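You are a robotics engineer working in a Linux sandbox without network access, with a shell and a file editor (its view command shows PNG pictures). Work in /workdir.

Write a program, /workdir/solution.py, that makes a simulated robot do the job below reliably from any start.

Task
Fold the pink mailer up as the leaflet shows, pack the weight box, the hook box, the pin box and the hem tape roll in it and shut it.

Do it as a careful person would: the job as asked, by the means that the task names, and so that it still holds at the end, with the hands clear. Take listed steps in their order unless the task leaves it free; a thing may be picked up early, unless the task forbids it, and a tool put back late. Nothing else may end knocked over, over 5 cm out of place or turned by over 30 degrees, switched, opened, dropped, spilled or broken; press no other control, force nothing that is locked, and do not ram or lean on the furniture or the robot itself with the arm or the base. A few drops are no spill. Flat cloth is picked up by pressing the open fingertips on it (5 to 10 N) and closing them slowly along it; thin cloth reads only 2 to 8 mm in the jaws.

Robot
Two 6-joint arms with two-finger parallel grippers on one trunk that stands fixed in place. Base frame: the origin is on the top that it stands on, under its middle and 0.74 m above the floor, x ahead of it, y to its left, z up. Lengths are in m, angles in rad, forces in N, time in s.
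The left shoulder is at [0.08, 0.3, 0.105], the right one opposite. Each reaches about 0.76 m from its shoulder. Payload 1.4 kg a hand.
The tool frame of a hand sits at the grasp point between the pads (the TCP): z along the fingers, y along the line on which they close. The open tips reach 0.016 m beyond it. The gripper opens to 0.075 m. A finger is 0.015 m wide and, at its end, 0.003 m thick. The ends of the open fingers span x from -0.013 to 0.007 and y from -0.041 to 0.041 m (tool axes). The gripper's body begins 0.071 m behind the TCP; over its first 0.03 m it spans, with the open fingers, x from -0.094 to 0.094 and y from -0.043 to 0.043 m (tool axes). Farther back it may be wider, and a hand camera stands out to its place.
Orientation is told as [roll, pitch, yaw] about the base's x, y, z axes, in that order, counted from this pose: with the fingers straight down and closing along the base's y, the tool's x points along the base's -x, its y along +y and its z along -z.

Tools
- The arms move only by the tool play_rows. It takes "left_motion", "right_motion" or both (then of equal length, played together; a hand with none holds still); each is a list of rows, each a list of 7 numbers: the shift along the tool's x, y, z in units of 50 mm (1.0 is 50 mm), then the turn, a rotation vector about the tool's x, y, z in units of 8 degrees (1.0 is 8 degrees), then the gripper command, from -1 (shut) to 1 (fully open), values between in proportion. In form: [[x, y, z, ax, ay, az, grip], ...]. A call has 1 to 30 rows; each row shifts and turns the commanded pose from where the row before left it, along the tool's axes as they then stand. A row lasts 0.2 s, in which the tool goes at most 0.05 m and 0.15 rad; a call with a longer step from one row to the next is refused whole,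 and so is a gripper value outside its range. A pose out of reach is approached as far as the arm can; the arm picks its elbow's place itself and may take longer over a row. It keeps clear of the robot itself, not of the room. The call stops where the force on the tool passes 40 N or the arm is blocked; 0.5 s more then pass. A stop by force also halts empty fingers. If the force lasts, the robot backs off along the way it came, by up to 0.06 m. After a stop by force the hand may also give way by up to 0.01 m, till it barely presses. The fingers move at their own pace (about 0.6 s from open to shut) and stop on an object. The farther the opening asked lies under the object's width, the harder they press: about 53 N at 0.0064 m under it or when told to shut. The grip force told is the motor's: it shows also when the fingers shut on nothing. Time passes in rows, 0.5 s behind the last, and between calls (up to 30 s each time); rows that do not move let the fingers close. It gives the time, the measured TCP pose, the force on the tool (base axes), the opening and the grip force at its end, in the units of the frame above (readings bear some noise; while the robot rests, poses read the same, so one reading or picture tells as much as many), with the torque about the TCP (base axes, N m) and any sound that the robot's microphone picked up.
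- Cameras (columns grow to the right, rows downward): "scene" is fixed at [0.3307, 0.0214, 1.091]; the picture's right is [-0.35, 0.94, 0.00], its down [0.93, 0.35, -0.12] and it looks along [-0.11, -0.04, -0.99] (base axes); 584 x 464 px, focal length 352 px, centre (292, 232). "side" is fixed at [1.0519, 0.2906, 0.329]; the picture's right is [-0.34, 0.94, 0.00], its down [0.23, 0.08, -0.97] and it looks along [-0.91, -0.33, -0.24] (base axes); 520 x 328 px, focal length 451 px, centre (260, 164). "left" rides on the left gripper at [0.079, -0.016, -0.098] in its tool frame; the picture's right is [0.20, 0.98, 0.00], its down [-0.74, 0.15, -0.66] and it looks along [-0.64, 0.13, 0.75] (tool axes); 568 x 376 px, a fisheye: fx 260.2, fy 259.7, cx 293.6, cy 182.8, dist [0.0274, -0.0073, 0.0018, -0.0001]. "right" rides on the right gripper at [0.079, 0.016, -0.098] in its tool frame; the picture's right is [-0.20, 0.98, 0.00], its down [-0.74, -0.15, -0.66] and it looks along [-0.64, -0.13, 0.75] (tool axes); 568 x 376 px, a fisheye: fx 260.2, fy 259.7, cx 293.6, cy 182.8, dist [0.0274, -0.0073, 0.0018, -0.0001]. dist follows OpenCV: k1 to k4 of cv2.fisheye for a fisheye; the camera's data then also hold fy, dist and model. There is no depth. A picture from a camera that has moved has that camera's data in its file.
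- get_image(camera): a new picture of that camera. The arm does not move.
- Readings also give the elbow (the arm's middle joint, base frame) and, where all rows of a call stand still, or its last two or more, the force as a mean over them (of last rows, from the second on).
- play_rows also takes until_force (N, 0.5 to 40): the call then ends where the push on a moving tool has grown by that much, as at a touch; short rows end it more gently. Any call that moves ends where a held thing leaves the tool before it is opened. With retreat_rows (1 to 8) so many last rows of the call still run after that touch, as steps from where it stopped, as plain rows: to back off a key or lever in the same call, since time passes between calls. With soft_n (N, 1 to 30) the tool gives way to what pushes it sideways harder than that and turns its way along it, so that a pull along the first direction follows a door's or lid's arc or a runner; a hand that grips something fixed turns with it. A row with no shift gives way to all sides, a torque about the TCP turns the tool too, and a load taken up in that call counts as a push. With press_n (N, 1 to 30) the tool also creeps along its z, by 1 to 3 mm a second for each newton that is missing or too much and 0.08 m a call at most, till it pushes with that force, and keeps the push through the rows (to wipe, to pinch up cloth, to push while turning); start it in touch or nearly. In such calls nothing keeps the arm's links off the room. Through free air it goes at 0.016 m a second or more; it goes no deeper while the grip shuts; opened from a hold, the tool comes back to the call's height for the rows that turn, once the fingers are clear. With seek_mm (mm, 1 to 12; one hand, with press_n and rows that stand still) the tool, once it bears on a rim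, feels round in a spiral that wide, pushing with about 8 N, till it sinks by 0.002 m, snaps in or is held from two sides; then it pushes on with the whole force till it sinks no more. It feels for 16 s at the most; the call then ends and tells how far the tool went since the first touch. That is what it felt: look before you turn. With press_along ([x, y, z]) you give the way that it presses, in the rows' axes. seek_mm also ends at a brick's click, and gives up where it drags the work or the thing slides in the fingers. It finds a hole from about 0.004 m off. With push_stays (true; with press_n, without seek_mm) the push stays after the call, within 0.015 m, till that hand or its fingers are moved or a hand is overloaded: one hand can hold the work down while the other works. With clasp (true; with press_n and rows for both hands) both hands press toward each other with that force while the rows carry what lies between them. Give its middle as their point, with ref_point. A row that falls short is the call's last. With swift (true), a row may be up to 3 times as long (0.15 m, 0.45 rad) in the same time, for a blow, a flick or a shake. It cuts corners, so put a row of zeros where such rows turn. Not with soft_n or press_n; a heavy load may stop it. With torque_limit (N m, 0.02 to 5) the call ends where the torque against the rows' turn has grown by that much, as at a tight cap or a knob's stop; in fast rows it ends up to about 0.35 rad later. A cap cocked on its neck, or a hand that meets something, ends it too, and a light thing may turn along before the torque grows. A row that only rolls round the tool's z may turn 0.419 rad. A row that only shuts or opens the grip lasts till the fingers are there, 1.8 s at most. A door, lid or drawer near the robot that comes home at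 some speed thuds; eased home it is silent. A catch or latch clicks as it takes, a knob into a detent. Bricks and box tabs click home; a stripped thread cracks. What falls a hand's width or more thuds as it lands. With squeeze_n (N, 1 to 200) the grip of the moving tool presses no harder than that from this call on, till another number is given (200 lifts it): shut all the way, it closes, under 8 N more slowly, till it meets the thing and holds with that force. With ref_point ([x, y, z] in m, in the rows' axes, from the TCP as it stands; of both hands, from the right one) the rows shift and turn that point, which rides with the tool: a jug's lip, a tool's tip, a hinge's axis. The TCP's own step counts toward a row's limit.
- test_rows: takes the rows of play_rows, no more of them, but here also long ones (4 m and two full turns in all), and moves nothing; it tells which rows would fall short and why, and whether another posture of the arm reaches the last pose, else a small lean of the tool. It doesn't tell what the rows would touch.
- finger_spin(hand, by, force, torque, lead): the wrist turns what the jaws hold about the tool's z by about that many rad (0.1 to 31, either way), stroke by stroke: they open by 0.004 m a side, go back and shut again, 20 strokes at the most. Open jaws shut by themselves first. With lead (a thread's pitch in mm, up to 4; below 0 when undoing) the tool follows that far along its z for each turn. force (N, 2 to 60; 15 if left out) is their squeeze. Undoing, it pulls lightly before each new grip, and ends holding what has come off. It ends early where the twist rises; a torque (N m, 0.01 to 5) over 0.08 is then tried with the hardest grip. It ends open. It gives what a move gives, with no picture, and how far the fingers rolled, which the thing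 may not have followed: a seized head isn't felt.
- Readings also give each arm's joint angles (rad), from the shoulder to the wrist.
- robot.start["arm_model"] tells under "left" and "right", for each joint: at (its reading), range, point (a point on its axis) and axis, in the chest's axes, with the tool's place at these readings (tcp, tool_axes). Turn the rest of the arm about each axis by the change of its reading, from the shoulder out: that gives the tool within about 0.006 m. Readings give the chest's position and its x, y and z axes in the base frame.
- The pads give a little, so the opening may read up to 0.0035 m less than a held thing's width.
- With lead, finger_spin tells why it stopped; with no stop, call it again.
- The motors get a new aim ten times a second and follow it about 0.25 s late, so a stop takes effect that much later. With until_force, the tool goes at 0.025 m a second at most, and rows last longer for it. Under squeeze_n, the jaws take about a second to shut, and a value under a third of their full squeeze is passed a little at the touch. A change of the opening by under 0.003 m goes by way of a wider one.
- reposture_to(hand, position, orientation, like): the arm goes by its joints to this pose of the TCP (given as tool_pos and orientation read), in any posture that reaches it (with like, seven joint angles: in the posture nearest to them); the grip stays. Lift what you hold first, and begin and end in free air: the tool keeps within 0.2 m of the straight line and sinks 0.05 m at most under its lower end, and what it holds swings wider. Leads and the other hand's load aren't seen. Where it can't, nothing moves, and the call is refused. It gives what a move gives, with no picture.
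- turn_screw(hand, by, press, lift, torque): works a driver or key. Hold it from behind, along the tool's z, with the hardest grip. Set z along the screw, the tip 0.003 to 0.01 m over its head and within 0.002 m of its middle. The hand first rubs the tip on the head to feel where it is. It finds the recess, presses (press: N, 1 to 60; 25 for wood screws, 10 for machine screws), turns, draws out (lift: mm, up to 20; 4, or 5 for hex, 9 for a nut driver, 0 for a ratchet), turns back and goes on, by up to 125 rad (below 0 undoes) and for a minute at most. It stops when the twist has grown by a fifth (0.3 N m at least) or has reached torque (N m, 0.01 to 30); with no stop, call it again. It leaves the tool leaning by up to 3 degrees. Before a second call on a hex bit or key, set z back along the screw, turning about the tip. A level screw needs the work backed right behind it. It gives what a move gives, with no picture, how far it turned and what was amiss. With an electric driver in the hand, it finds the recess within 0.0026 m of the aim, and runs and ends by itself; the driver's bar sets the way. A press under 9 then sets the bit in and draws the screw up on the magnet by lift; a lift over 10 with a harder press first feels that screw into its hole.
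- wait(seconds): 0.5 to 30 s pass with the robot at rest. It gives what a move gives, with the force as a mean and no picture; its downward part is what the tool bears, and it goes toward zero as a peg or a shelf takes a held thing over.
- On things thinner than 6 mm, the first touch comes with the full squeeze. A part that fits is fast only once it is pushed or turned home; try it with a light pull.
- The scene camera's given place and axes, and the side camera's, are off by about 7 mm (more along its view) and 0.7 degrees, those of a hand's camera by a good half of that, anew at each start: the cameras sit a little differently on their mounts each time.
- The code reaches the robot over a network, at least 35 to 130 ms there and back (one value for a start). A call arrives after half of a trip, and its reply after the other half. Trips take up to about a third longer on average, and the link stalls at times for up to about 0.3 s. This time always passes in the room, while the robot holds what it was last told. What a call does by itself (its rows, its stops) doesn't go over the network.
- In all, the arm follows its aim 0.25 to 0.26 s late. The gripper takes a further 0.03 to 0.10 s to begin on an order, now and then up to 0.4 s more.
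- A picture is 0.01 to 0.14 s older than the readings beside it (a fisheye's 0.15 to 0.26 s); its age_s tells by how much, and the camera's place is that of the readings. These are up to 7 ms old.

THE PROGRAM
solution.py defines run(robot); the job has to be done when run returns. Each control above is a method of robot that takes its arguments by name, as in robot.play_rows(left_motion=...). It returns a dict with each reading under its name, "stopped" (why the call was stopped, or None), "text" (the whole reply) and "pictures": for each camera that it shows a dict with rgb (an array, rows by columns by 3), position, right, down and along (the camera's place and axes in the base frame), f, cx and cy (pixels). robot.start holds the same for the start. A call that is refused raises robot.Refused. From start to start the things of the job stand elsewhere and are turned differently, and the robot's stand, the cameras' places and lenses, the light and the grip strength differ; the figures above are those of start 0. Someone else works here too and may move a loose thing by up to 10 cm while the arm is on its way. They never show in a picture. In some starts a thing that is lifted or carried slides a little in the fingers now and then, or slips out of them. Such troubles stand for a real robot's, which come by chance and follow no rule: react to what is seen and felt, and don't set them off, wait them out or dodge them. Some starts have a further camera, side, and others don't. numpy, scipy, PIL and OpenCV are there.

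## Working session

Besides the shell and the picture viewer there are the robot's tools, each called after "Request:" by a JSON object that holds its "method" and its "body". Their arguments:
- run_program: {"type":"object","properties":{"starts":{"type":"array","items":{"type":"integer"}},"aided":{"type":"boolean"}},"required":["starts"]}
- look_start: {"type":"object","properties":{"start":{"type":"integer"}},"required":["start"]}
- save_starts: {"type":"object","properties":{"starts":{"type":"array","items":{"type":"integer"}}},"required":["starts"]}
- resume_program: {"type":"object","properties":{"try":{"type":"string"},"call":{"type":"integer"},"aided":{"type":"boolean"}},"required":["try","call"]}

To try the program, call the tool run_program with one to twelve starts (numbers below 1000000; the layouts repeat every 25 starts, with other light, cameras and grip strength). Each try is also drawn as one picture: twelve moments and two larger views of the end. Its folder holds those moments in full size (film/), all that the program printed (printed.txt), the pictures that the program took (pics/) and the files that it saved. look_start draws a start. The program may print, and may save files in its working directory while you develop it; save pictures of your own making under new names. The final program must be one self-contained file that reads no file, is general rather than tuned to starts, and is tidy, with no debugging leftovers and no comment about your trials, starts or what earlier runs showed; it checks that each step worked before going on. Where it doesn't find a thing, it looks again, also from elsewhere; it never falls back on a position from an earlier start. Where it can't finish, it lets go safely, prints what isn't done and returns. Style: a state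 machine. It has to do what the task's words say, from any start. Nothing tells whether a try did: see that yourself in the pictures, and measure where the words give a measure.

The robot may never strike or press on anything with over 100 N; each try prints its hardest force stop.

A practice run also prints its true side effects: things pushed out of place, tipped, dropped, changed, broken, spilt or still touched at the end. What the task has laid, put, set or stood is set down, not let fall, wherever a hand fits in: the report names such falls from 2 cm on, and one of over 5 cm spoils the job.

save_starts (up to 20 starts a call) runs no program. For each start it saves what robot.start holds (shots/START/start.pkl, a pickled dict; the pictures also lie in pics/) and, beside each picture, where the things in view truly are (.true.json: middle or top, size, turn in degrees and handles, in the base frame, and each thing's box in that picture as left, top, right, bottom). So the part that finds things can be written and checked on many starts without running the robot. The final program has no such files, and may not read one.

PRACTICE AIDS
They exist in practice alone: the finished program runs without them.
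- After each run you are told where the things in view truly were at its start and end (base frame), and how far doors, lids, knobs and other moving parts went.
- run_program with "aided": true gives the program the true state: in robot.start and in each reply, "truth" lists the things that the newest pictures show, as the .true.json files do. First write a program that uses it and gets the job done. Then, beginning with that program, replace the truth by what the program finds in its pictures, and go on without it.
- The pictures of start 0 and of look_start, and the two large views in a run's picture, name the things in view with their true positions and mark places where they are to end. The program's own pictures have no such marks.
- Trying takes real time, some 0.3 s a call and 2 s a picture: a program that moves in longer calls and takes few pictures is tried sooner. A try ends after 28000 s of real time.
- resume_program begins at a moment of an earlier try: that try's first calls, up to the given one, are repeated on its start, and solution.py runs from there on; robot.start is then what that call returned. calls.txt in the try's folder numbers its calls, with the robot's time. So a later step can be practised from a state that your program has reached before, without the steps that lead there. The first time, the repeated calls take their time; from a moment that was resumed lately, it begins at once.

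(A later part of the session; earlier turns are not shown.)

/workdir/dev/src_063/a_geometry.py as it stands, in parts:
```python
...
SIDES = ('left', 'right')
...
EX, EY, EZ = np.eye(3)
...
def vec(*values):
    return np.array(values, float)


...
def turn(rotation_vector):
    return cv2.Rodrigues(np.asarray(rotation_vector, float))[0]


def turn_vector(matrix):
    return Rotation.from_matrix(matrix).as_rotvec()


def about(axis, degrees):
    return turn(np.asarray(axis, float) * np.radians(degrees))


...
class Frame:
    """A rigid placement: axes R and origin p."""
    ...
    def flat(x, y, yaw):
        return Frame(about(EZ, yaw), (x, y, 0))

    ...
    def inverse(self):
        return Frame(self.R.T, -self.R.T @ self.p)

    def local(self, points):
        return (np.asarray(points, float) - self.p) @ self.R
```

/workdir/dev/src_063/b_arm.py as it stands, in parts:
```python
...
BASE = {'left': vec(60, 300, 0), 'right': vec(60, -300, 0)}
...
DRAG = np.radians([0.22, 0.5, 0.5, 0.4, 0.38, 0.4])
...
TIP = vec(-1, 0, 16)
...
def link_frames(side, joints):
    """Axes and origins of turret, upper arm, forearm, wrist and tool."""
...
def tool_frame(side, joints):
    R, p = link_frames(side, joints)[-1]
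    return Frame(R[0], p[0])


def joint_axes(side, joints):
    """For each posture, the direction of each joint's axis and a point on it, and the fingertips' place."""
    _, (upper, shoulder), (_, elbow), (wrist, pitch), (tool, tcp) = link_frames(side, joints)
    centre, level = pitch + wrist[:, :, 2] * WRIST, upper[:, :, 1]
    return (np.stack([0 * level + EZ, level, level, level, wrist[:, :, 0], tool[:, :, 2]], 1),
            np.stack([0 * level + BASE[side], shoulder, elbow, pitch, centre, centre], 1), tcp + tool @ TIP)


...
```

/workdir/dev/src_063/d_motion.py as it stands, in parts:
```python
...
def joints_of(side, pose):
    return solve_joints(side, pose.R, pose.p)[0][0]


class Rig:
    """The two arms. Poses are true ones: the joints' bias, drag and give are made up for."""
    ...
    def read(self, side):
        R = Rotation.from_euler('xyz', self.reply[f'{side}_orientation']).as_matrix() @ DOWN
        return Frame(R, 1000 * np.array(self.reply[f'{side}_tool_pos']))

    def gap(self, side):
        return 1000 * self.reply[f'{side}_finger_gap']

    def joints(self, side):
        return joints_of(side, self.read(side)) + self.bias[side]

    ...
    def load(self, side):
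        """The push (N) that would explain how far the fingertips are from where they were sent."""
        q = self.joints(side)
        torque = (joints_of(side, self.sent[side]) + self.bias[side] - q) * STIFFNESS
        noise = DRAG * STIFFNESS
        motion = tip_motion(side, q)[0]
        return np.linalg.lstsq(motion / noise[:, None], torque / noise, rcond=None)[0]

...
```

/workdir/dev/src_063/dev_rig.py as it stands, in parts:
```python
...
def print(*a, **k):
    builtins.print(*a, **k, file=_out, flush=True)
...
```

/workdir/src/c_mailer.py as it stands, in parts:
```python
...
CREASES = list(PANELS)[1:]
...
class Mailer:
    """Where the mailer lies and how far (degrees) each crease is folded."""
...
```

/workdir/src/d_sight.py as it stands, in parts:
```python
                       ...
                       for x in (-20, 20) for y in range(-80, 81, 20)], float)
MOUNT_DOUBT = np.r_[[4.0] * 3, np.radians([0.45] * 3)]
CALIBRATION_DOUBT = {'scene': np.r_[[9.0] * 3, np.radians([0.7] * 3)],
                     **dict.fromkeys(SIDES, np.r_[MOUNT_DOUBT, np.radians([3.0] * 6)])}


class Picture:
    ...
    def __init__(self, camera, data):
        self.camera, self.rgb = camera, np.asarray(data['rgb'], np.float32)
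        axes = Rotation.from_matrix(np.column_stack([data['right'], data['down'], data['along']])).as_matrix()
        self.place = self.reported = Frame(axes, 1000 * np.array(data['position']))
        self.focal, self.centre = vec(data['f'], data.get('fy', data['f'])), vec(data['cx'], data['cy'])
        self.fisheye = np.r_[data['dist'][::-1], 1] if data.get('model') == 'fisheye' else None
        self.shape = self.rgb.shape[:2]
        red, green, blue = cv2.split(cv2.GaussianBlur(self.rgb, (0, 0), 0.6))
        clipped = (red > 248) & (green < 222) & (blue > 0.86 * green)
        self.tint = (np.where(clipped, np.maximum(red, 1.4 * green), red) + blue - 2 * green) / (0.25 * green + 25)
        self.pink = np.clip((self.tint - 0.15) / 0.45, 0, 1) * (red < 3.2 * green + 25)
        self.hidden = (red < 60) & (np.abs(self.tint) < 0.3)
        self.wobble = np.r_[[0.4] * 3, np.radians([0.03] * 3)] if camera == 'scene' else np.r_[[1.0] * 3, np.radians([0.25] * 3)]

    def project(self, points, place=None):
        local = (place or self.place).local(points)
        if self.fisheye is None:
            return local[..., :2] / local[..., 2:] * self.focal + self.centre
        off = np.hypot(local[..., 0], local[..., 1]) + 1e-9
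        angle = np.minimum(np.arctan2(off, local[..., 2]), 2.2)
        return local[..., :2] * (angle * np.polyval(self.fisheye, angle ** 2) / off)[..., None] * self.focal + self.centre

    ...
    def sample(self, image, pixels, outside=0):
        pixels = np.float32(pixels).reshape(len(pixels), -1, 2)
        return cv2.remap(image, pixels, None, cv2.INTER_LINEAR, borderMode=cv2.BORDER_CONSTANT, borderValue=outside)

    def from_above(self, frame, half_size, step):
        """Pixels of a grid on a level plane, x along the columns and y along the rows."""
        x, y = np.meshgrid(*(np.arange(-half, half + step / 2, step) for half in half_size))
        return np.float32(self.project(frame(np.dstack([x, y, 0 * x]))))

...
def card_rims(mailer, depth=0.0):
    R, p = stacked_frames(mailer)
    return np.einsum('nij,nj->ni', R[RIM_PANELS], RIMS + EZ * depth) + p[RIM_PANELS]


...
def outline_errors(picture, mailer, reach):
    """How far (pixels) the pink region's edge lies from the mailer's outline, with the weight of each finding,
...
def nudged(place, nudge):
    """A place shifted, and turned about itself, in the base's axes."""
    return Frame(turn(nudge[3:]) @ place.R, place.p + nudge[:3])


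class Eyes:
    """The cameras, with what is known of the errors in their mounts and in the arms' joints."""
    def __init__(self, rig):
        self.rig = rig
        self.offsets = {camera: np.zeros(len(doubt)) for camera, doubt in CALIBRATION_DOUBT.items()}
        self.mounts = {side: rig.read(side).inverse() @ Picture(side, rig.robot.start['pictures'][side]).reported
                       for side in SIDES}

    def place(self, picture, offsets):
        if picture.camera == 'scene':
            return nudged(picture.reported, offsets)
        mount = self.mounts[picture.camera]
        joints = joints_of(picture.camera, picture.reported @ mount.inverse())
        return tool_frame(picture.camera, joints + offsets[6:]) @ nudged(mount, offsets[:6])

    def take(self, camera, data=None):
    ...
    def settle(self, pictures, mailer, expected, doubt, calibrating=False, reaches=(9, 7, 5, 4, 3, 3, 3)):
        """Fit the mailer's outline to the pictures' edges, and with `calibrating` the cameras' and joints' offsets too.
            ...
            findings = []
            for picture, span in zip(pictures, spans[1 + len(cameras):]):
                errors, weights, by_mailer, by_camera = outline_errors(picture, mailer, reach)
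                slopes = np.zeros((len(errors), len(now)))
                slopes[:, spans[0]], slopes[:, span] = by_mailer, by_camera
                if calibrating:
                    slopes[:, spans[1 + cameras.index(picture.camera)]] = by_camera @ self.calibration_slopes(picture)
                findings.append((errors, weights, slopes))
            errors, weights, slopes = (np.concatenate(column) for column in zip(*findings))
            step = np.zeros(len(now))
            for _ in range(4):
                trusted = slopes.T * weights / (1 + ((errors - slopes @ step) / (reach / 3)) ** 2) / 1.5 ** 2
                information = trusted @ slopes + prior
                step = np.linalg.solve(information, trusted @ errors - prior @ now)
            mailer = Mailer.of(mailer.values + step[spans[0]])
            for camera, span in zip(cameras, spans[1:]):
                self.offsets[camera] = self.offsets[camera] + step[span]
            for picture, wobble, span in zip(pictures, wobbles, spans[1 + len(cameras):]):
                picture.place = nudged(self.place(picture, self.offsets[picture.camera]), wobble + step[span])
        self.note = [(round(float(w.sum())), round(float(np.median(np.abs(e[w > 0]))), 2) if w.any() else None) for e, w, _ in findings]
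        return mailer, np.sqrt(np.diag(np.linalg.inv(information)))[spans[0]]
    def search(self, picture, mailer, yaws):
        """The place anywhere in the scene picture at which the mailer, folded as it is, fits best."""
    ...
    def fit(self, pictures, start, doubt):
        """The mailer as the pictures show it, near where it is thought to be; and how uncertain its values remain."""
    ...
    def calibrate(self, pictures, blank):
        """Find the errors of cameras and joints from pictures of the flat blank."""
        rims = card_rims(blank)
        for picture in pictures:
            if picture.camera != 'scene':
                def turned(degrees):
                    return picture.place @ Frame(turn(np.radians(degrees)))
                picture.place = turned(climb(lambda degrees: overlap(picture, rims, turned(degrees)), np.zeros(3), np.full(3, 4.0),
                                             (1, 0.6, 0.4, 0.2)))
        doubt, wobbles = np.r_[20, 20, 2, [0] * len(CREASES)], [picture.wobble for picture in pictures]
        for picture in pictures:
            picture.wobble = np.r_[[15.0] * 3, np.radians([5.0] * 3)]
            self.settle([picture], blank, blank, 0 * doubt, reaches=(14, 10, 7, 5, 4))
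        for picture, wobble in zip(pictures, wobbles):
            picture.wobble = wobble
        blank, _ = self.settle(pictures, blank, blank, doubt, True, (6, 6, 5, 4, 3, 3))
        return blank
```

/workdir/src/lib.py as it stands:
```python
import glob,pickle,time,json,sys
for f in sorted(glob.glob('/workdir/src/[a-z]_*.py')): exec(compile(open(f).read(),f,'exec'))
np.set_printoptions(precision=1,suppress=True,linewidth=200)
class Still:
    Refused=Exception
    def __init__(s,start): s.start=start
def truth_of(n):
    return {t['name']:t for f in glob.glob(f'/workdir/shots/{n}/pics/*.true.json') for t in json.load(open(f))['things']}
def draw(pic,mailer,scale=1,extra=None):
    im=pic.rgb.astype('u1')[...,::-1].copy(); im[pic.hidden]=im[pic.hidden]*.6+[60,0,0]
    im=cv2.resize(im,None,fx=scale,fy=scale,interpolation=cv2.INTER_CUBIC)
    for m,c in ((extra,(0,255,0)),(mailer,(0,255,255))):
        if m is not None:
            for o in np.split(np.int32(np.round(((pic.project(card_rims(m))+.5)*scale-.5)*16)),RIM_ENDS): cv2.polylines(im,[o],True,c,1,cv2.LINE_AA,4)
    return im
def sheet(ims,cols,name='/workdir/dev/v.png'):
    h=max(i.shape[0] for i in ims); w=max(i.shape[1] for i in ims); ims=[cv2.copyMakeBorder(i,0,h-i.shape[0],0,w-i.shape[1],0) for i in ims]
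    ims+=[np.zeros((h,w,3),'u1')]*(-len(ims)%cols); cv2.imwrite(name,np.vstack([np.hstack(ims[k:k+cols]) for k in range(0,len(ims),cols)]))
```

View /workdir/dev/v.png

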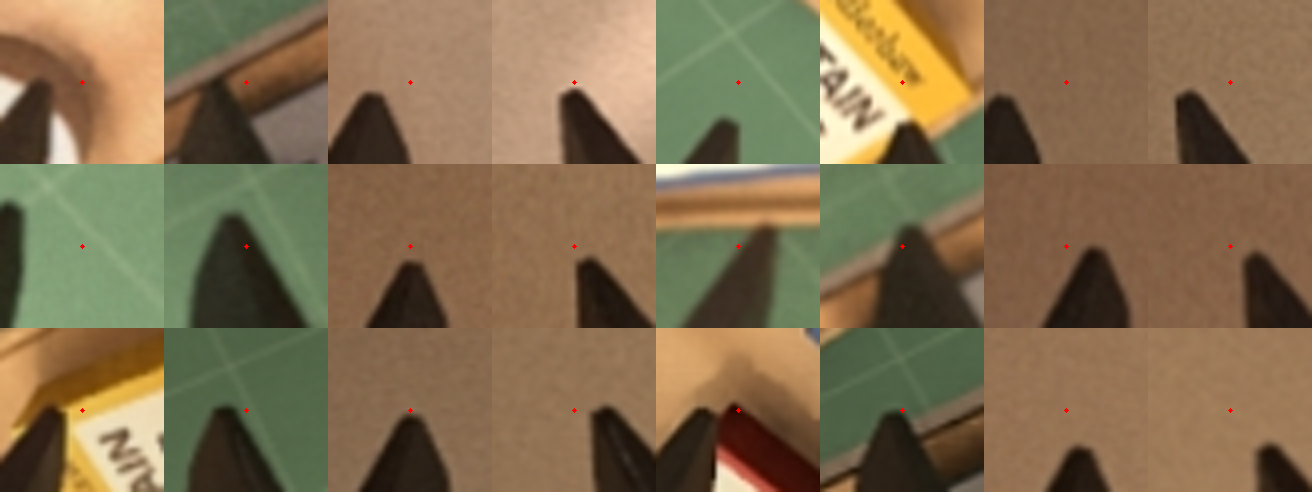

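```bash
cd /workdir/src; python3 - <<'E'
s=open('d_sight.py').read()
s=s.replace("""MOUNT_DOUBT = np.r_[[4.0] * 3, np.radians([0.45] * 3)]
CALIBRATION_DOUBT = {'scene': np.r_[[9.0] * 3, np.radians([0.7] * 3)],
                     **dict.fromkeys(SIDES, np.r_[MOUNT_DOUBT, np.radians([3.0] * 6)])}
""","""FINGER_ENDS = np.array([(6, -39, 16), (6, 39, 16)], float)
# A hand camera's offsets: the shift and turn of its mount, the joints' bias and the shift of the arm's foot.
CALIBRATION_DOUBT = {'scene': np.r_[5, 5, 9, np.radians([0.42] * 3)],
                     **dict.fromkeys(SIDES, np.r_[[3.0] * 3, np.radians([0.3] * 3 + [2.0] * 6), [2.5] * 3])}
""")
s=s.replace("""        self.pink = np.clip(""","""        self.tint += np.clip((blue - 0.9 * green) / 10, 0, 1) * np.clip((green - 205) / 20, 0, 1) * (red > 246) * self.glaring
        self.pink = np.clip(""")
s=s.replace("""        self.tint = (np.where(""","""        self.glaring = camera != 'scene'
        self.tint = (np.where(""")
s=s.replace("""        return tool_frame(picture.camera, joints + offsets[6:]) @ nudged(mount, offsets[:6])
""","""        return Frame(p=offsets[12:]) @ tool_frame(picture.camera, joints + offsets[6:12]) @ nudged(mount, offsets[:6])

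    def find_fingers(self, pictures):
        \"\"\"Where the open fingers' ends are in a hand's pictures: what stays dark in all of them.\"\"\"
        side, found = pictures[0].camera, []
        bright = np.max([picture.rgb.sum(2) for picture in pictures], 0)
        for end in pictures[0].project(FINGER_ENDS, self.mounts[side]):
            grid = np.mgrid[-30:30:0.5, -30:30:0.5].transpose(1, 2, 0) + end
            values = pictures[0].sample(bright, grid)
            dark = grid[values < np.percentile(values, (3, 40)).mean()]
            found.append(dark[dark[:, 1] < dark[:, 1].min() + 1.6].mean(0))
        self.fingers[side] = pictures[0], np.array(found)

    def finger_errors(self, side):
        \"\"\"How far (pixels) the fingers' ends are from where they should show, and how they move with the offsets.\"\"\"
        picture, found = self.fingers[side]
        offsets = self.offsets[side]
        here, *there = (picture.project(FINGER_ENDS, nudged(self.mounts[side], (offsets + step)[:6])).ravel()
                        for step in np.eye(len(offsets) + 1, len(offsets), -1) * 1e-4)
        return found.ravel() - here, (np.array(there) - here).T * 1e4
""")
s=s.replace("""        self.mounts = {side""","""        self.fingers = {}
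        self.mounts = {side""")
s=s.replace("""            errors, weights, slopes = (np.concatenate(column) for column in zip(*findings))
            step = np.zeros(len(now))
            for _ in range(4):
                trusted = slopes.T * weights / (1 + ((errors - slopes @ step) / (reach / 3)) ** 2) / 1.5 ** 2
""","""            for side in self.fingers if calibrating else ():
                errors, slopes = self.finger_errors(side)
                findings.append((errors / 5, np.full(4, 100.0), slopes / 5 @ np.eye(len(now))[spans[1 + cameras.index(side)]]))
            errors, weights, slopes = (np.concatenate(column) for column in zip(*findings))
            step = np.zeros(len(now))
            for _ in range(4):
                trusted = slopes.T * weights / (1 + ((errors - slopes @ step) / (reach / 3)) ** 2) / 1.5 ** 2
""")
open('d_sight.py','w').write(s)
E
cat > t3.py <<'E'
exec(open('lib.py').read())
R={c:[] for c in SIDES}
for n in range(25):
    s=pickle.load(open(f'../shots/{n}/start.pkl','rb')); rig=Rig(Still(s)); eyes=Eyes(rig)
    for c in SIDES:
        eyes.find_fingers([eyes.take(c,s['pictures'][c])]); R[c].append(eyes.finger_errors(c)[0])
for c in SIDES:
    r=np.array(R[c]); print(c); print(r.T); g=r[(r[:,1]>-22)&(r[:,3]>-22)]; print(len(g),g.mean(0),g.std(0),np.median(g[:,2]-g[:,0]), np.median(g[:,3]-g[:,1]))
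E
OMP_NUM_THREADS=1 python3 t3.py
```

```text
left
[[-22.2  -3.2 -18.5   6.8  29.1  23.7   1.2  -7.1 -10.3   5.4   4.6   7.1 -14.3  14.9 -17.1  -1.   -0.2  -2.   -8.6   9.6   2.8 -29.1  -1.5   3.1 -14.4]
 [-10.6  10.4  -9.6  -3.6 -21.1 -29.2   4.9  11.6  -8.5 -29.   -0.    2.4 -29.2 -29.3  11.  -18.2   4.    0.4   1.5 -29.3   9.4 -28.1  -8.5   5.    3. ]
 [ 27.9  -7.3  -3.2   2.4  -5.2 -27.9   4.8 -10.4  24.6  28.3  13.2   1.5  28.3  -6.2  -6.5 -24.   -2.5  28.3   9.    5.3 -12.9 -21.3  -1.   25.4  -3.2]
 [-19.3 -29.2  -6.6  -3.7  -0.  -29.3 -13.6   9.6  -8.5  -2.1 -29.3   0.4  -8.    3.4  11.9 -28.1   4.9 -10.1  -3.5  -0.6  -5.6 -29.1  -7.5 -18.1 -29.3]]
15 [-2.5 -0.8  5.5 -4.6] [12.2  9.  13.8  8.7] 3.621022179362569 -1.9595588235293917
right
[[ -9.5 -16.    0.3   7.    0.2   3.5  -5.5   2.1   5.5  -1.6   3.3  -1.4   1.2  -5.5   9.2  -6.2   2.   -3.3  -4.5  -0.1  -4.8   5.7   0.3  -5.   -5.3]
 [  3.9   4.5   5.    1.5   2.4  10.4   1.5  -2.5  11.4   1.3   1.9   0.9   5.8  12.9   2.9  -1.6  -1.1  13.4   7.9   5.9  -0.6   4.3  -6.7   3.4   8.9]
 [  0.2 -10.2   3.9   6.7   7.9  10.1   4.3   6.2  -0.6   0.3   7.6   5.1   0.3   1.    7.1  -0.9   3.1  -3.7   2.7   3.4  -6.1   3.    2.3  -0.1   2.9]
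 [  3.    3.5   4.1   3.    0.4   9.9   0.4  -4.1  12.5   1.5   1.4   0.4   5.4  12.    3.5  -2.5  -1.5  13.4   7.4   5.6  -0.1   5.5  -8.    2.5   7.4]]
25 [-1.1  3.9  2.3  3.5] [5.5 4.8 4.5 5. ] 4.116666666666532 -0.5023616734141285
```

```bash
cd /workdir/src; sed -i 's/np.array(\[(6, -39, 16), (6, 39, 16)\], float)/np.array([(4.5, -39.8, 15), (4.5, 39.8, 15)])/' d_sight.py; OMP_NUM_THREADS=1 python3 t3.py | tail -1
python3 - <<'E'
s=open('d_sight.py').read()
s=s.replace("""        rims = card_rims(blank)
        for picture in pictures:""","""        rims = card_rims(blank)
        for picture in pictures:""")
open('d_sight.py','w').write(s)
E
cat > t2.py <<'E'
exec(open('lib.py').read())
TR={'024_start0':(91.9,-106.1,45),'024_start6':(162.6,-35.4,45),'024_start11':(140,90,90),'020_start4':(233.3,35.4,45),'020_start29':(233.3,35.4,45)}
for run,T in TR.items():
    L=pickle.load(open(f'../runs/{run}/log.pkl','rb')); s=L[0]['r']; rig=Rig(Still(s)); eyes=Eyes(rig); t0=time.time()
    p=eyes.take('scene',s['pictures']['scene']); m=eyes.search(p,Mailer(Frame()),range(0,360,8)); m,d=eyes.fit([p],m,np.r_[12,12,5,[0]*len(CREASES)])
    pics=[p]
    for e in L:
        if e['name']=='get_image' and e['kw']['camera']!='scene':
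            rig.reply=e['last']; c=e['kw']['camera']
            if rig.read(c).p[2]>28: pics.append(eyes.take(c,e['r']['pictures'][c])); pics[-1].gap=rig.gap(c)
    for c in SIDES: eyes.find_fingers([q for q in pics if q.camera==c and q.gap>74])
    for N in (99,5):
        eyes.offsets={c:0*v for c,v in eyes.offsets.items()}
        use=[p]+[q for c in SIDES for q in [q for q in pics if q.camera==c][:N]]
        for q in use: q.place=q.reported
        b=eyes.calibrate(use,m)
        print(run,len(use),'blank err',b.values[:3]-T,'scene',eyes.offsets['scene'][:3],np.degrees(eyes.offsets['scene'][3:]))
        for c in SIDES:
            E=[]
            for q in pics:
                if q.camera==c:
                    tip=nudged(eyes.mounts[c],eyes.offsets[c][:6]).local(TIP); model=eyes.place(q,eyes.offsets[c]); w=q.wobble
                    q.place=model; q.wobble=np.r_[[15.0]*3,np.radians([5.]*3)]; eyes.settle([q],b,b,np.zeros(3+len(CREASES)),reaches=(9,7,5,4,3,3)); q.wobble=w
                    E.append(q.place(tip)-model(tip))
            E=np.array(E); o=eyes.offsets[c]
            print('   ',c,o[:3],np.degrees(o[3:6]),np.degrees(o[6:12]),o[12:],'fing',np.abs(eyes.finger_errors(c)[0]).max().round(1),'tip rms',np.sqrt((E**2).mean(0)),'max',np.abs(E).max().round(1))
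        if N>10: sheet([draw(q,b) for q in use[:1]+use[1::2]][:9],3,f'../dev/cal_{run}.png')
E
OMP_NUM_THREADS=1 python3 t2.py
```

```text
25 [-0.4  0.5  0.2  0.3] [5.5 4.8 4.5 5. ] 1.6315789473684106 -0.44458874458868536
024_start0 19 blank err [ 1.2  3.6 -0.5] scene [  1.5  -1.6 -11.4] [-0.1 -0.4 -0.2]
    left [ 0.   4.9 -1.4] [0.1 0.1 0.1] [-0.8  0.1  0.5 -0.6 -1.8  1.2] [-1.8  0.1 -0.2] fing 0.6 tip rms [1.  1.  1.3] max 2.6
    right [-2.9  1.9  5.1] [-0.2 -0.3 -0.2] [-2.7 -0.1  1.   0.8 -1.9  3. ] [ 1.3  0.3 -0.9] fing 0.7 tip rms [1.8 2.3 2.4] max 4.4
024_start0 11 blank err [ 0.1  2.9 -0.4] scene [  1.2  -1.7 -11.6] [-0.1 -0.4 -0.2]
    left [-0.3  5.  -1.2] [0.1 0.1 0. ] [-0.9 -0.2  0.6 -0.5 -1.8  1.3] [-1.6 -0.7 -0.4] fing 0.4 tip rms [1.3 1.1 1.3] max 2.4
    right [-2.4  1.8  5. ] [-0.2 -0.5 -0.2] [-2.7 -0.7  1.7  0.5 -1.9  3. ] [ 1.2  1.2 -1.3] fing 0.7 tip rms [2.  2.2 1.6] max 5.1
024_start6 19 blank err [ 4.2 -1.2 -0.7] scene [ 0.2 -0.8  0.7] [-0.  -0.  -0.3]
    left [ 3.9 -1.2 -4.9] [-0.3 -0.1  0.2] [ 0.3  1.3 -0.5 -0.1  0.5  2. ] [-1.3 -0.2 -0.7] fing 1.6 tip rms [3.2 2.2 1.3] max 5.3
    right [-3.9 -0.8  5.7] [-0.2 -0.6 -0. ] [-1.1 -0.3  1.3 -0.5  0.7  0.1] [ 1.3  0.4 -1.4] fing 0.4 tip rms [1.4 2.1 1.7] max 3.5
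024_start6 11 blank err [ 8.   0.8 -0.4] scene [ 1.2 -0.2  1.1] [ 0.1 -0.1 -0.2]
    left [ 4.  -0.4 -5.1] [-0.  -0.1  0.1] [ 1.   1.4 -0.5 -0.   0.3  2.3] [-0.7 -0.2 -0.4] fing 1.1 tip rms [3.2 2.  1.4] max 4.7
    right [-4.2 -0.8  5.1] [-0.2 -0.3 -0. ] [-1.1  0.7 -0.3 -0.1  1.1  0. ] [ 0.4  0.2 -0.7] fing 0.2 tip rms [1.8 3.  3.9] max 7.8
024_start11 19 blank err [ 1.7 -1.8 -0.3] scene [-1.5  2.5 -0.5] [ 0.6  0.5 -0. ]
    left [ 2.6 -3.2 -6.7] [0.  0.1 0. ] [-0.6  0.6 -0.3 -0.7 -1.4 -0.1] [ 1.  -4.  -1.5] fing 0.8 tip rms [2.2 1.2 0.9] max 5.5
    right [-3.  -1.2  2.5] [ 0.1 -0.1  0. ] [-0.1  1.   0.1  0.1  1.7 -1. ] [-0.4  3.1  1.1] fing 0.3 tip rms [1.2 2.2 1.2] max 4.4
024_start11 11 blank err [ 1.8 -1.1 -0.4] scene [-1.5  2.7 -0.2] [ 0.6  0.5 -0.1]
    left [ 2.6 -3.4 -6.6] [-0.1  0.1  0. ] [-0.8  0.7 -0.2 -0.7 -1.6 -0.3] [ 0.7 -3.7 -1. ] fing 0.8 tip rms [2.  1.1 1.1] max 4.3
    right [-3.  -1.5  2.3] [-0.  -0.1 -0. ] [-0.1  1.   0.1  0.   1.5 -1. ] [-0.1  2.8  0.4] fing 0.3 tip rms [1.2 2.3 1.2] max 5.0
020_start4 27 blank err [ 2.5 -4.1 -1.2] scene [ -1.   -1.5 -11.7] [-0.3  0.  -0.5]
    left [-2.5  2.4  1.1] [-0.4 -0.1 -0.1] [-0.1 -1.9  2.  -2.8  1.5 -0.7] [-2.3 -2.6 -1.7] fing 2.3 tip rms [3.  2.9 1.3] max 7.2
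    right [-2.9 -2.1  3.9] [ 0.1 -0.3  0.4] [-2.1  0.3  1.5  0.7 -0.8  1.6] [2.5 3.1 0.5] fing 0.8 tip rms [1.9 2.2 1. ] max 5.9
020_start4 11 blank err [ 0.6 -5.5 -0.9] scene [ -1.4  -1.7 -11.7] [-0.3  0.1 -0.3]
    left [-0.7  3.2 -0.4] [-0.1 -0.2 -0.2] [-0.4 -0.8  1.4 -3.   1.8 -0.8] [-1.6  0.3 -1. ] fing 0.9 tip rms [4.2 3.6 1.2] max 7.7
    right [-2.6 -2.6  4. ] [-0.1 -0.4  0.2] [-1.8  0.8  0.8  0.9 -0.6  1.8] [1.9 0.3 0.7] fing 0.6 tip rms [2.2 2.4 1.2] max 7.0
020_start29 27 blank err [ 1.3 -4.5 -1. ] scene [ 3.1 -2.1  1.3] [-0.2 -0.3 -0.6]
    left [-1.2  0.4  2.2] [-0.7  0.2  0.1] [-0.1 -1.5  1.9 -3.   1.5 -1. ] [-3.2 -1.  -0.8] fing 2.5 tip rms [2.5 2.2 1.2] max 4.3
    right [-1.1 -4.1  1.7] [0.5 0.  0.3] [-1.9  0.2  1.5  0.6 -0.9  1.5] [2.3 1.6 0.1] fing 0.8 tip rms [1.8 2.1 0.9] max 5.4
020_start29 11 blank err [-3.  -5.  -0.4] scene [ 1.9 -2.2  1.2] [-0.2 -0.1 -0.3]
    left [1.  1.4 0.8] [-0.2 -0.   0. ] [-0.6 -1.   1.9 -3.1  1.8 -1.7] [-1.8  0.9 -0.7] fing 0.5 tip rms [4.6 3.  1.2] max 8.3
    right [-0.5 -4.7  1.8] [ 0.2 -0.2  0.2] [-1.3  0.6  1.2  0.8 -0.7  1.5] [ 1.2 -0.3  0.6] fing 0.6 tip rms [1.9 2.5 0.9] max 6.3
```

```bash
cd /workdir/src; cat > t4.py <<'E'
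exec(open('lib.py').read())
TR={'024_start0':(91.9,-106.1,45),'024_start6':(162.6,-35.4,45),'024_start11':(140,90,90),'020_start4':(233.3,35.4,45),'020_start29':(233.3,35.4,45)}
D={}
for run,T in TR.items():
    L=pickle.load(open(f'../runs/{run}/log.pkl','rb')); s=L[0]['r']; rig=Rig(Still(s)); eyes=Eyes(rig)
    p=eyes.take('scene',s['pictures']['scene']); b=Mailer(Frame.flat(*T)); pics=[p]; sent={c:rig.read(c) for c in SIDES}; hist={c:[joints_of(c,sent[c])] for c in SIDES}
    for e in L[1:]:
        if e['name']=='play_rows':
            for c in SIDES:
                for r in e['kw'].get(c+'_motion') or []:
                    r=np.array(r); sent[c]=sent[c]@Frame(turn(r[3:6]*np.radians(8)),r[:3]*50); hist[c].append(joints_of(c,sent[c]))
            if e['r']['stopped']: rig.reply=e['r']; sent={c:rig.read(c) for c in SIDES}
        if e['name']=='get_image' and e['kw']['camera']!='scene':
            rig.reply=e['last']; c=e['kw']['camera']
            if rig.read(c).p[2]>28:
                q=eyes.take(c,e['r']['pictures'][c]); q.gap=rig.gap(c); q.q=rig.joints(c); q.lag=joints_of(c,sent[c])-q.q; q.ft=np.r_[e['last'][c+'_wrist_force'],e['last'][c+'_ft_torque']]
                sl=np.zeros(6)
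                for d in np.diff(hist[c],axis=0): sl=np.clip(sl+d/DRAG,-1,1)
                q.slack=sl; pics.append(q)
    for c in SIDES: eyes.find_fingers([q for q in pics if q.camera==c and q.gap>74])
    eyes.calibrate(pics,b)
    for c in SIDES:
        out=[]
        for q in pics:
            if q.camera==c:
                for _ in range(6):
                    er,w,_,J=outline_errors(q,b,4); w=w/(1+(er/1.3)**2); H=(J.T*w)@J+np.diag(1/np.r_[[15.]*3,[.1]*3]**2); q.place=nudged(q.place,np.linalg.solve(H,(J.T*w)@er))
                out.append(dict(q=q.q,lag=q.lag,slack=q.slack,R=q.place.R,p=q.place.p,H=H))
        D[run,c]=dict(obs=out,mount=(eyes.mounts[c].R,eyes.mounts[c].p),off=eyes.offsets[c])
pickle.dump(D,open('camposes.pkl','wb'))
E
OMP_NUM_THREADS=1 python3 t4.py
cat > t5.py <<'E'
exec(open('lib.py').read())
from scipy.optimize import least_squares
D=pickle.load(open('camposes.pkl','rb'))
def grav(c,q):
    fr=link_frames(c,q); ax,pl,_=joint_axes(c,q); ax,pl=ax[0],pl[0]; t=np.zeros(6)
    for (R,p),m,com,upto in zip(fr[1:],(1.2,1.0,.45,.75),((0,0,132),(-50,0,120),(-10,0,50),(-35,0,-95)),(2,3,4,6)):
        x=p[0]+R[0]@vec(*com)
        for j in range(upto): t[j]+=np.cross(x-pl[j],-EZ*9.81*m)@ax[j]/1e3
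    return t
for k,d in D.items():
    for o in d['obs']: o['g']=grav(k[1],o['q']); o['L']=np.linalg.cholesky(np.linalg.inv(np.linalg.inv(o['H'])*2+np.diag(np.r_[[.3]*3,[.001]*3]**2))).T
print('lag deg',np.degrees(np.std([o['lag'] for d in D.values() for o in d['obs']],0))*10,'g',np.std([o['g'] for d in D.values() for o in d['obs']],0))
FE={'none':[], 'slack':[lambda o:o['slack']],'lag':[lambda o:o['lag']/DRAG],'g':[lambda o:o['g']/vec(1,3,3,1,1,.3)],'sg':[lambda o:np.tanh(o['g']/vec(1,.3,.3,.1,.1,.05))],'q':[lambda o:o['q']]}
FE['slack+g']=FE['slack']+FE['g']; FE['slack+g+sg']=FE['slack']+FE['g']+FE['sg']; FE['all']=FE['slack+g+sg']+FE['q']
for name,fs in FE.items():
    keys=list(D); n=6*len(fs)
    def place(k,o,x,sh): return tool_frame(k[1],o['q']+x[6:]+sum(f(o)*sh[6*i:6*i+6] for i,f in enumerate(fs)))@nudged(Frame(*D[k]['mount']),x[:6])
    def res(X,tip=False):
        r=[X[:n]/.02];E=[]
        for i,k in enumerate(keys):
            x=X[n+12*i:n+12*i+12]; r.append((x-np.r_[D[k]['off'][:6],np.zeros(6)])/np.r_[1,1,1,[.005]*3,[.04]*6])
            for o in D[k]['obs']:
                P=place(k,o,x,X[:n]); r.append(o['L']@np.r_[o['p']-P.p,turn_vector(o['R']@P.R.T)])
                t=Frame(*D[k]['mount']).local(TIP); E.append(Frame(o['R'],o['p'])(t)-P(t))
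        return np.array(E) if tip else np.concatenate(r)
    X=np.r_[np.zeros(n),np.concatenate([D[k]['off'][:12] for k in keys])]
    rows=np.cumsum([n]+[12+6*len(D[k]['obs']) for k in keys])
    for it in range(2):
        r=res(X); J=np.zeros((len(r),len(X)))
        for j in range(n): d=np.zeros(len(X)); d[j]=1e-5; J[:,j]=(res(X+d)-r)/1e-5
        for j in range(12):
            d=np.zeros(len(X)); d[n+j::12]=1e-5; c=(res(X+d)-r)/1e-5
            for i in range(len(keys)): J[rows[i]:rows[i+1],n+12*i+j]=c[rows[i]:rows[i+1]]
        X=X-np.linalg.lstsq(J,r,rcond=None)[0]
    np.set_printoptions(precision=2); print(name,'chi',round((res(X)**2).sum()),'tip',np.sqrt((res(X,True)**2).mean(0)),np.degrees(X[:n]).reshape(-1,6).round(2).tolist())
E
OMP_NUM_THREADS=1 python3 t5.py
```

```text
lag deg [3.1 6.4 6.  4.6 4.8 4.8] g [0.  1.6 0.2 0.2 0.1 0. ]
none chi 5123 tip [2.26 2.05 1.66] []
slack chi 4127 tip [2.11 1.89 1.69] [[-0.19, -0.1, -0.12, -0.16, -0.08, -0.15]]
lag chi 4317 tip [2.18 1.88 1.66] [[-0.13, -0.07, -0.12, -0.15, -0.06, -0.12]]
g chi 4675 tip [2.18 2.11 1.72] [[0.0, 0.32, 0.31, 0.89, 0.52, -0.38]]
sg chi 4806 tip [2.2  2.05 1.65] [[0.0, 0.33, 0.61, 0.21, 0.06, -0.05]]
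q chi 4277 tip [2.15 1.85 1.65] [[-0.67, -0.77, -1.19, -1.58, -0.29, -0.1]]
slack+g chi 3893 tip [2.06 1.95 1.71] [[-0.19, -0.1, -0.08, -0.11, -0.08, -0.15], [-0.0, 0.28, 0.01, 0.78, 0.56, -0.31]]
slack+g+sg chi 3865 tip [2.06 1.93 1.72] [[-0.19, -0.1, -0.09, -0.11, -0.08, -0.15], [-0.0, 0.27, 0.0, 0.35, 0.59, 0.23], [-0.0, -0.31, 0.55, 0.13, 0.0, -0.12]]
all chi 3748 tip [2.06 1.85 1.67] [[-0.17, -0.07, -0.05, -0.09, -0.08, -0.1], [0.0, 0.09, -0.16, 0.18, 1.61, 0.25], [-0.0, -0.11, 1.66, 0.13, 0.01, -0.19], [-0.24, -0.36, -0.72, -0.69, 0.57, -0.06]]
```

```bash
cd /workdir/src; python3 - <<'E'
import pickle
for r in ('020_start4','024_start0'):
    L=pickle.load(open(f'../runs/{r}/log.pkl','rb')); print([e['name'][:4] for e in L[:14]])
E
cat > t6.py <<'E'
exec(open('lib.py').read())
D=pickle.load(open('camposes.pkl','rb'))
for k,d in D.items():
    for o in d['obs']: o['L']=np.linalg.cholesky(np.linalg.inv(np.linalg.inv(o['H'])*2+np.diag(np.r_[[.3]*3,[.001]*3]**2))).T
BL=-np.radians([.19,.1,.12,.16,.08,.15])
def link(k,o,x,n):
    """a general small motion (6) of everything beyond link n"""
    R,p=link_frames(k[1],o['q'])[n]; F=Frame(R[0],p[0]); return F@Frame(turn(x[3:]),x[:3])@F.inverse()
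M={'none':(0,[],lambda k,o,x:(0,Frame())),
 'base shift':(3,[5]*3,lambda k,o,x:(0,Frame(p=x))),
 'base 6':(6,[5]*3+[.02]*3,lambda k,o,x:(0,Frame(p=BASE[k[1]])@Frame(turn(x[3:]),x[:3])@Frame(p=-BASE[k[1]]))),
 'gain':(6,[.02]*6,lambda k,o,x:(x*(o['q']-vec(0,0,1.5,1,0,0)),Frame())),
 'backlash':(6,[.005]*6,lambda k,o,x:(x*o['slack'],Frame())),
 'sincos':(12,[.02]*12,lambda k,o,x:(x[:6]*np.sin(o['q'])+x[6:]*np.cos(o['q']),Frame())),
 **{f'link{n}':(6,[4]*3+[.02]*3,lambda k,o,x,n=n:(0,link(k,o,x,n))) for n in range(4)}}
for name,(n,sd,f) in M.items():
    chi=[];EE={};XS=[]
    for k,d in D.items():
        def res(x,tip=False):
            r=[(x-np.r_[d['off'][:6],np.zeros(6+n)])/np.r_[1,1,1,[.005]*3,[.04]*6,sd]];E=[]
            for o in d['obs']:
                dq,F=f(k,o,x[12:]); P=F@tool_frame(k[1],o['q']+x[6:12]+dq+BL*o['slack'])@nudged(Frame(*d['mount']),x[:6])
                r.append(o['L']@np.r_[o['p']-P.p,turn_vector(o['R']@P.R.T)]); t=Frame(*d['mount']).local(TIP); E.append(Frame(o['R'],o['p'])(t)-P(t))
            return np.array(E) if tip else np.concatenate(r)
        x=np.r_[d['off'][:12],np.zeros(n)]
        for it in range(2):
            r=res(x); J=np.array([(res(x+e*1e-5)-r)/1e-5 for e in np.eye(len(x))]).T; x=x-np.linalg.lstsq(J,r,rcond=None)[0]
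        chi.append(round((res(x)**2).sum())); EE[k]=res(x,True); XS.append(x[12:]/sd)
    print(name,sum(chi),chi,np.sqrt((np.vstack(list(EE.values()))**2).mean(0)), 'mean',np.mean(XS,0))
    if name=='none':
        for r in ('020_start4','020_start29'): print(EE[r,'left'].T)
E
OMP_NUM_THREADS=1 python3 t6.py
```

```text
['star', 'play', 'get_', 'play', 'get_', 'play', 'get_', 'play', 'get_', 'play', 'get_', 'play', 'get_', 'play']
['star', 'play', 'wait', 'get_', 'play', 'wait', 'get_', 'play', 'play', 'wait', 'get_', 'play', 'wait', 'get_']
none 4126 [153, 290, 387, 200, 259, 102, 1114, 578, 613, 430] [2.1 1.9 1.7] mean []
[[-2.1 -1.2  6.  -2.1  0.1  1.2 -2.5  0.7 -0.9 -3.1 -0.8  4.4 -2.7]
 [ 0.2 -1.4  0.7 -1.7  0.9 -3.2 -5.4 -0.1  1.  -2.7  1.5 -2.1 -1. ]
 [-0.8  0.9 -1.3  0.3 -4.8  0.   2.   0.3 -0.1  1.2 -2.2  2.4  0.2]]
[[-2.9 -0.8  6.8 -1.1  0.4  0.  -1.4  2.1  0.1 -3.1  1.1  1.4 -2.4]
 [ 0.7 -1.1  1.2 -1.1  0.2 -3.3 -2.9  0.4  2.4 -2.2  0.7 -0.5 -2.1]
 [-0.5  0.5 -1.6  0.2 -2.7 -0.1  4.7 -0.8 -0.5  0.4 -1.8  2.6 -1. ]]
base shift 3237 [114, 250, 289, 182, 215, 88, 904, 483, 416, 296] [1.9 1.9 1.4] mean [-0.2  0.  -0.5]
base 6 2892 [72, 208, 194, 148, 178, 83, 866, 477, 390, 276] [1.8 1.8 1.3] mean [ 0.2 -0.1 -0.6 -0.4 -0.6  0. ]
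gain 3133 [136, 220, 290, 174, 172, 66, 812, 388, 511, 364] [2.1 1.8 1.5] mean [-0.2 -0.3 -0.5 -0.5 -0.2  0. ]
backlash 3473 [90, 275, 315, 191, 182, 75, 873, 502, 582, 388] [2.1 1.9 1.6] mean [-0.   0.1  0.2  0.1 -0.1  0.2]
sincos 2977 [128, 188, 261, 161, 157, 58, 811, 383, 504, 326] [2.1 1.8 1.4] mean [-0.1 -0.2  0.2  0.4 -0.2  0.1 -0.   0.3  0.4  0.7  0.1 -0.2]
link0 3366 [85, 274, 239, 182, 198, 86, 916, 564, 399, 423] [1.9 1.9 1.5] mean [-0.3 -0.7 -0.6  0.1  0.1 -0. ]
link1 3528 [108, 258, 187, 184, 220, 94, 995, 553, 507, 422] [2.  1.8 1.7] mean [-0.1 -0.8 -0.   0.   0.1 -0.1]
link2 3435 [102, 233, 237, 189, 246, 92, 890, 550, 471, 425] [2.  1.9 1.5] mean [ 0.3 -0.5 -0.3  0.1  0.2 -0.2]
link3 3453 [111, 249, 252, 187, 233, 93, 1015, 490, 500, 323] [1.9 1.8 1.7] mean [-0.2 -0.9 -0.6  0.5 -0.1  0.6]
```

```bash
cd /workdir/src; cat > t7.py <<'E'
exec(open('lib.py').read())
ims=[]
for n in (0,1,2,4,6,7,10,13,14,19,20,22):
    s=pickle.load(open(f'../shots/{n}/start.pkl','rb')); rig=Rig(Still(s)); eyes=Eyes(rig); t=truth_of(n)['notions order tray']
    q=eyes.take('left',s['pictures']['left']); F=Frame(about(EZ,t['yaw']),vec(*t['centre'][:2],.024)*1e3)
    ims.append(q.sample(q.rgb,q.from_above(F,(130,105),.8))[::-1,:,::-1].astype('u1'))
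for n in (11,16,3,8):
    s=pickle.load(open(f'../shots/{n}/start.pkl','rb')); rig=Rig(Still(s)); eyes=Eyes(rig); t=truth_of(n)['notions order tray']
    q=eyes.take('scene',s['pictures']['scene']); F=Frame(about(EZ,t['yaw']),vec(*t['centre'][:2],.024)*1e3)
    ims.append(q.sample(q.rgb,q.from_above(F,(130,105),.8))[::-1,:,::-1].astype('u1'))
sheet(ims,4)
E
OMP_NUM_THREADS=1 python3 t7.py
```

```text
(no output)
```

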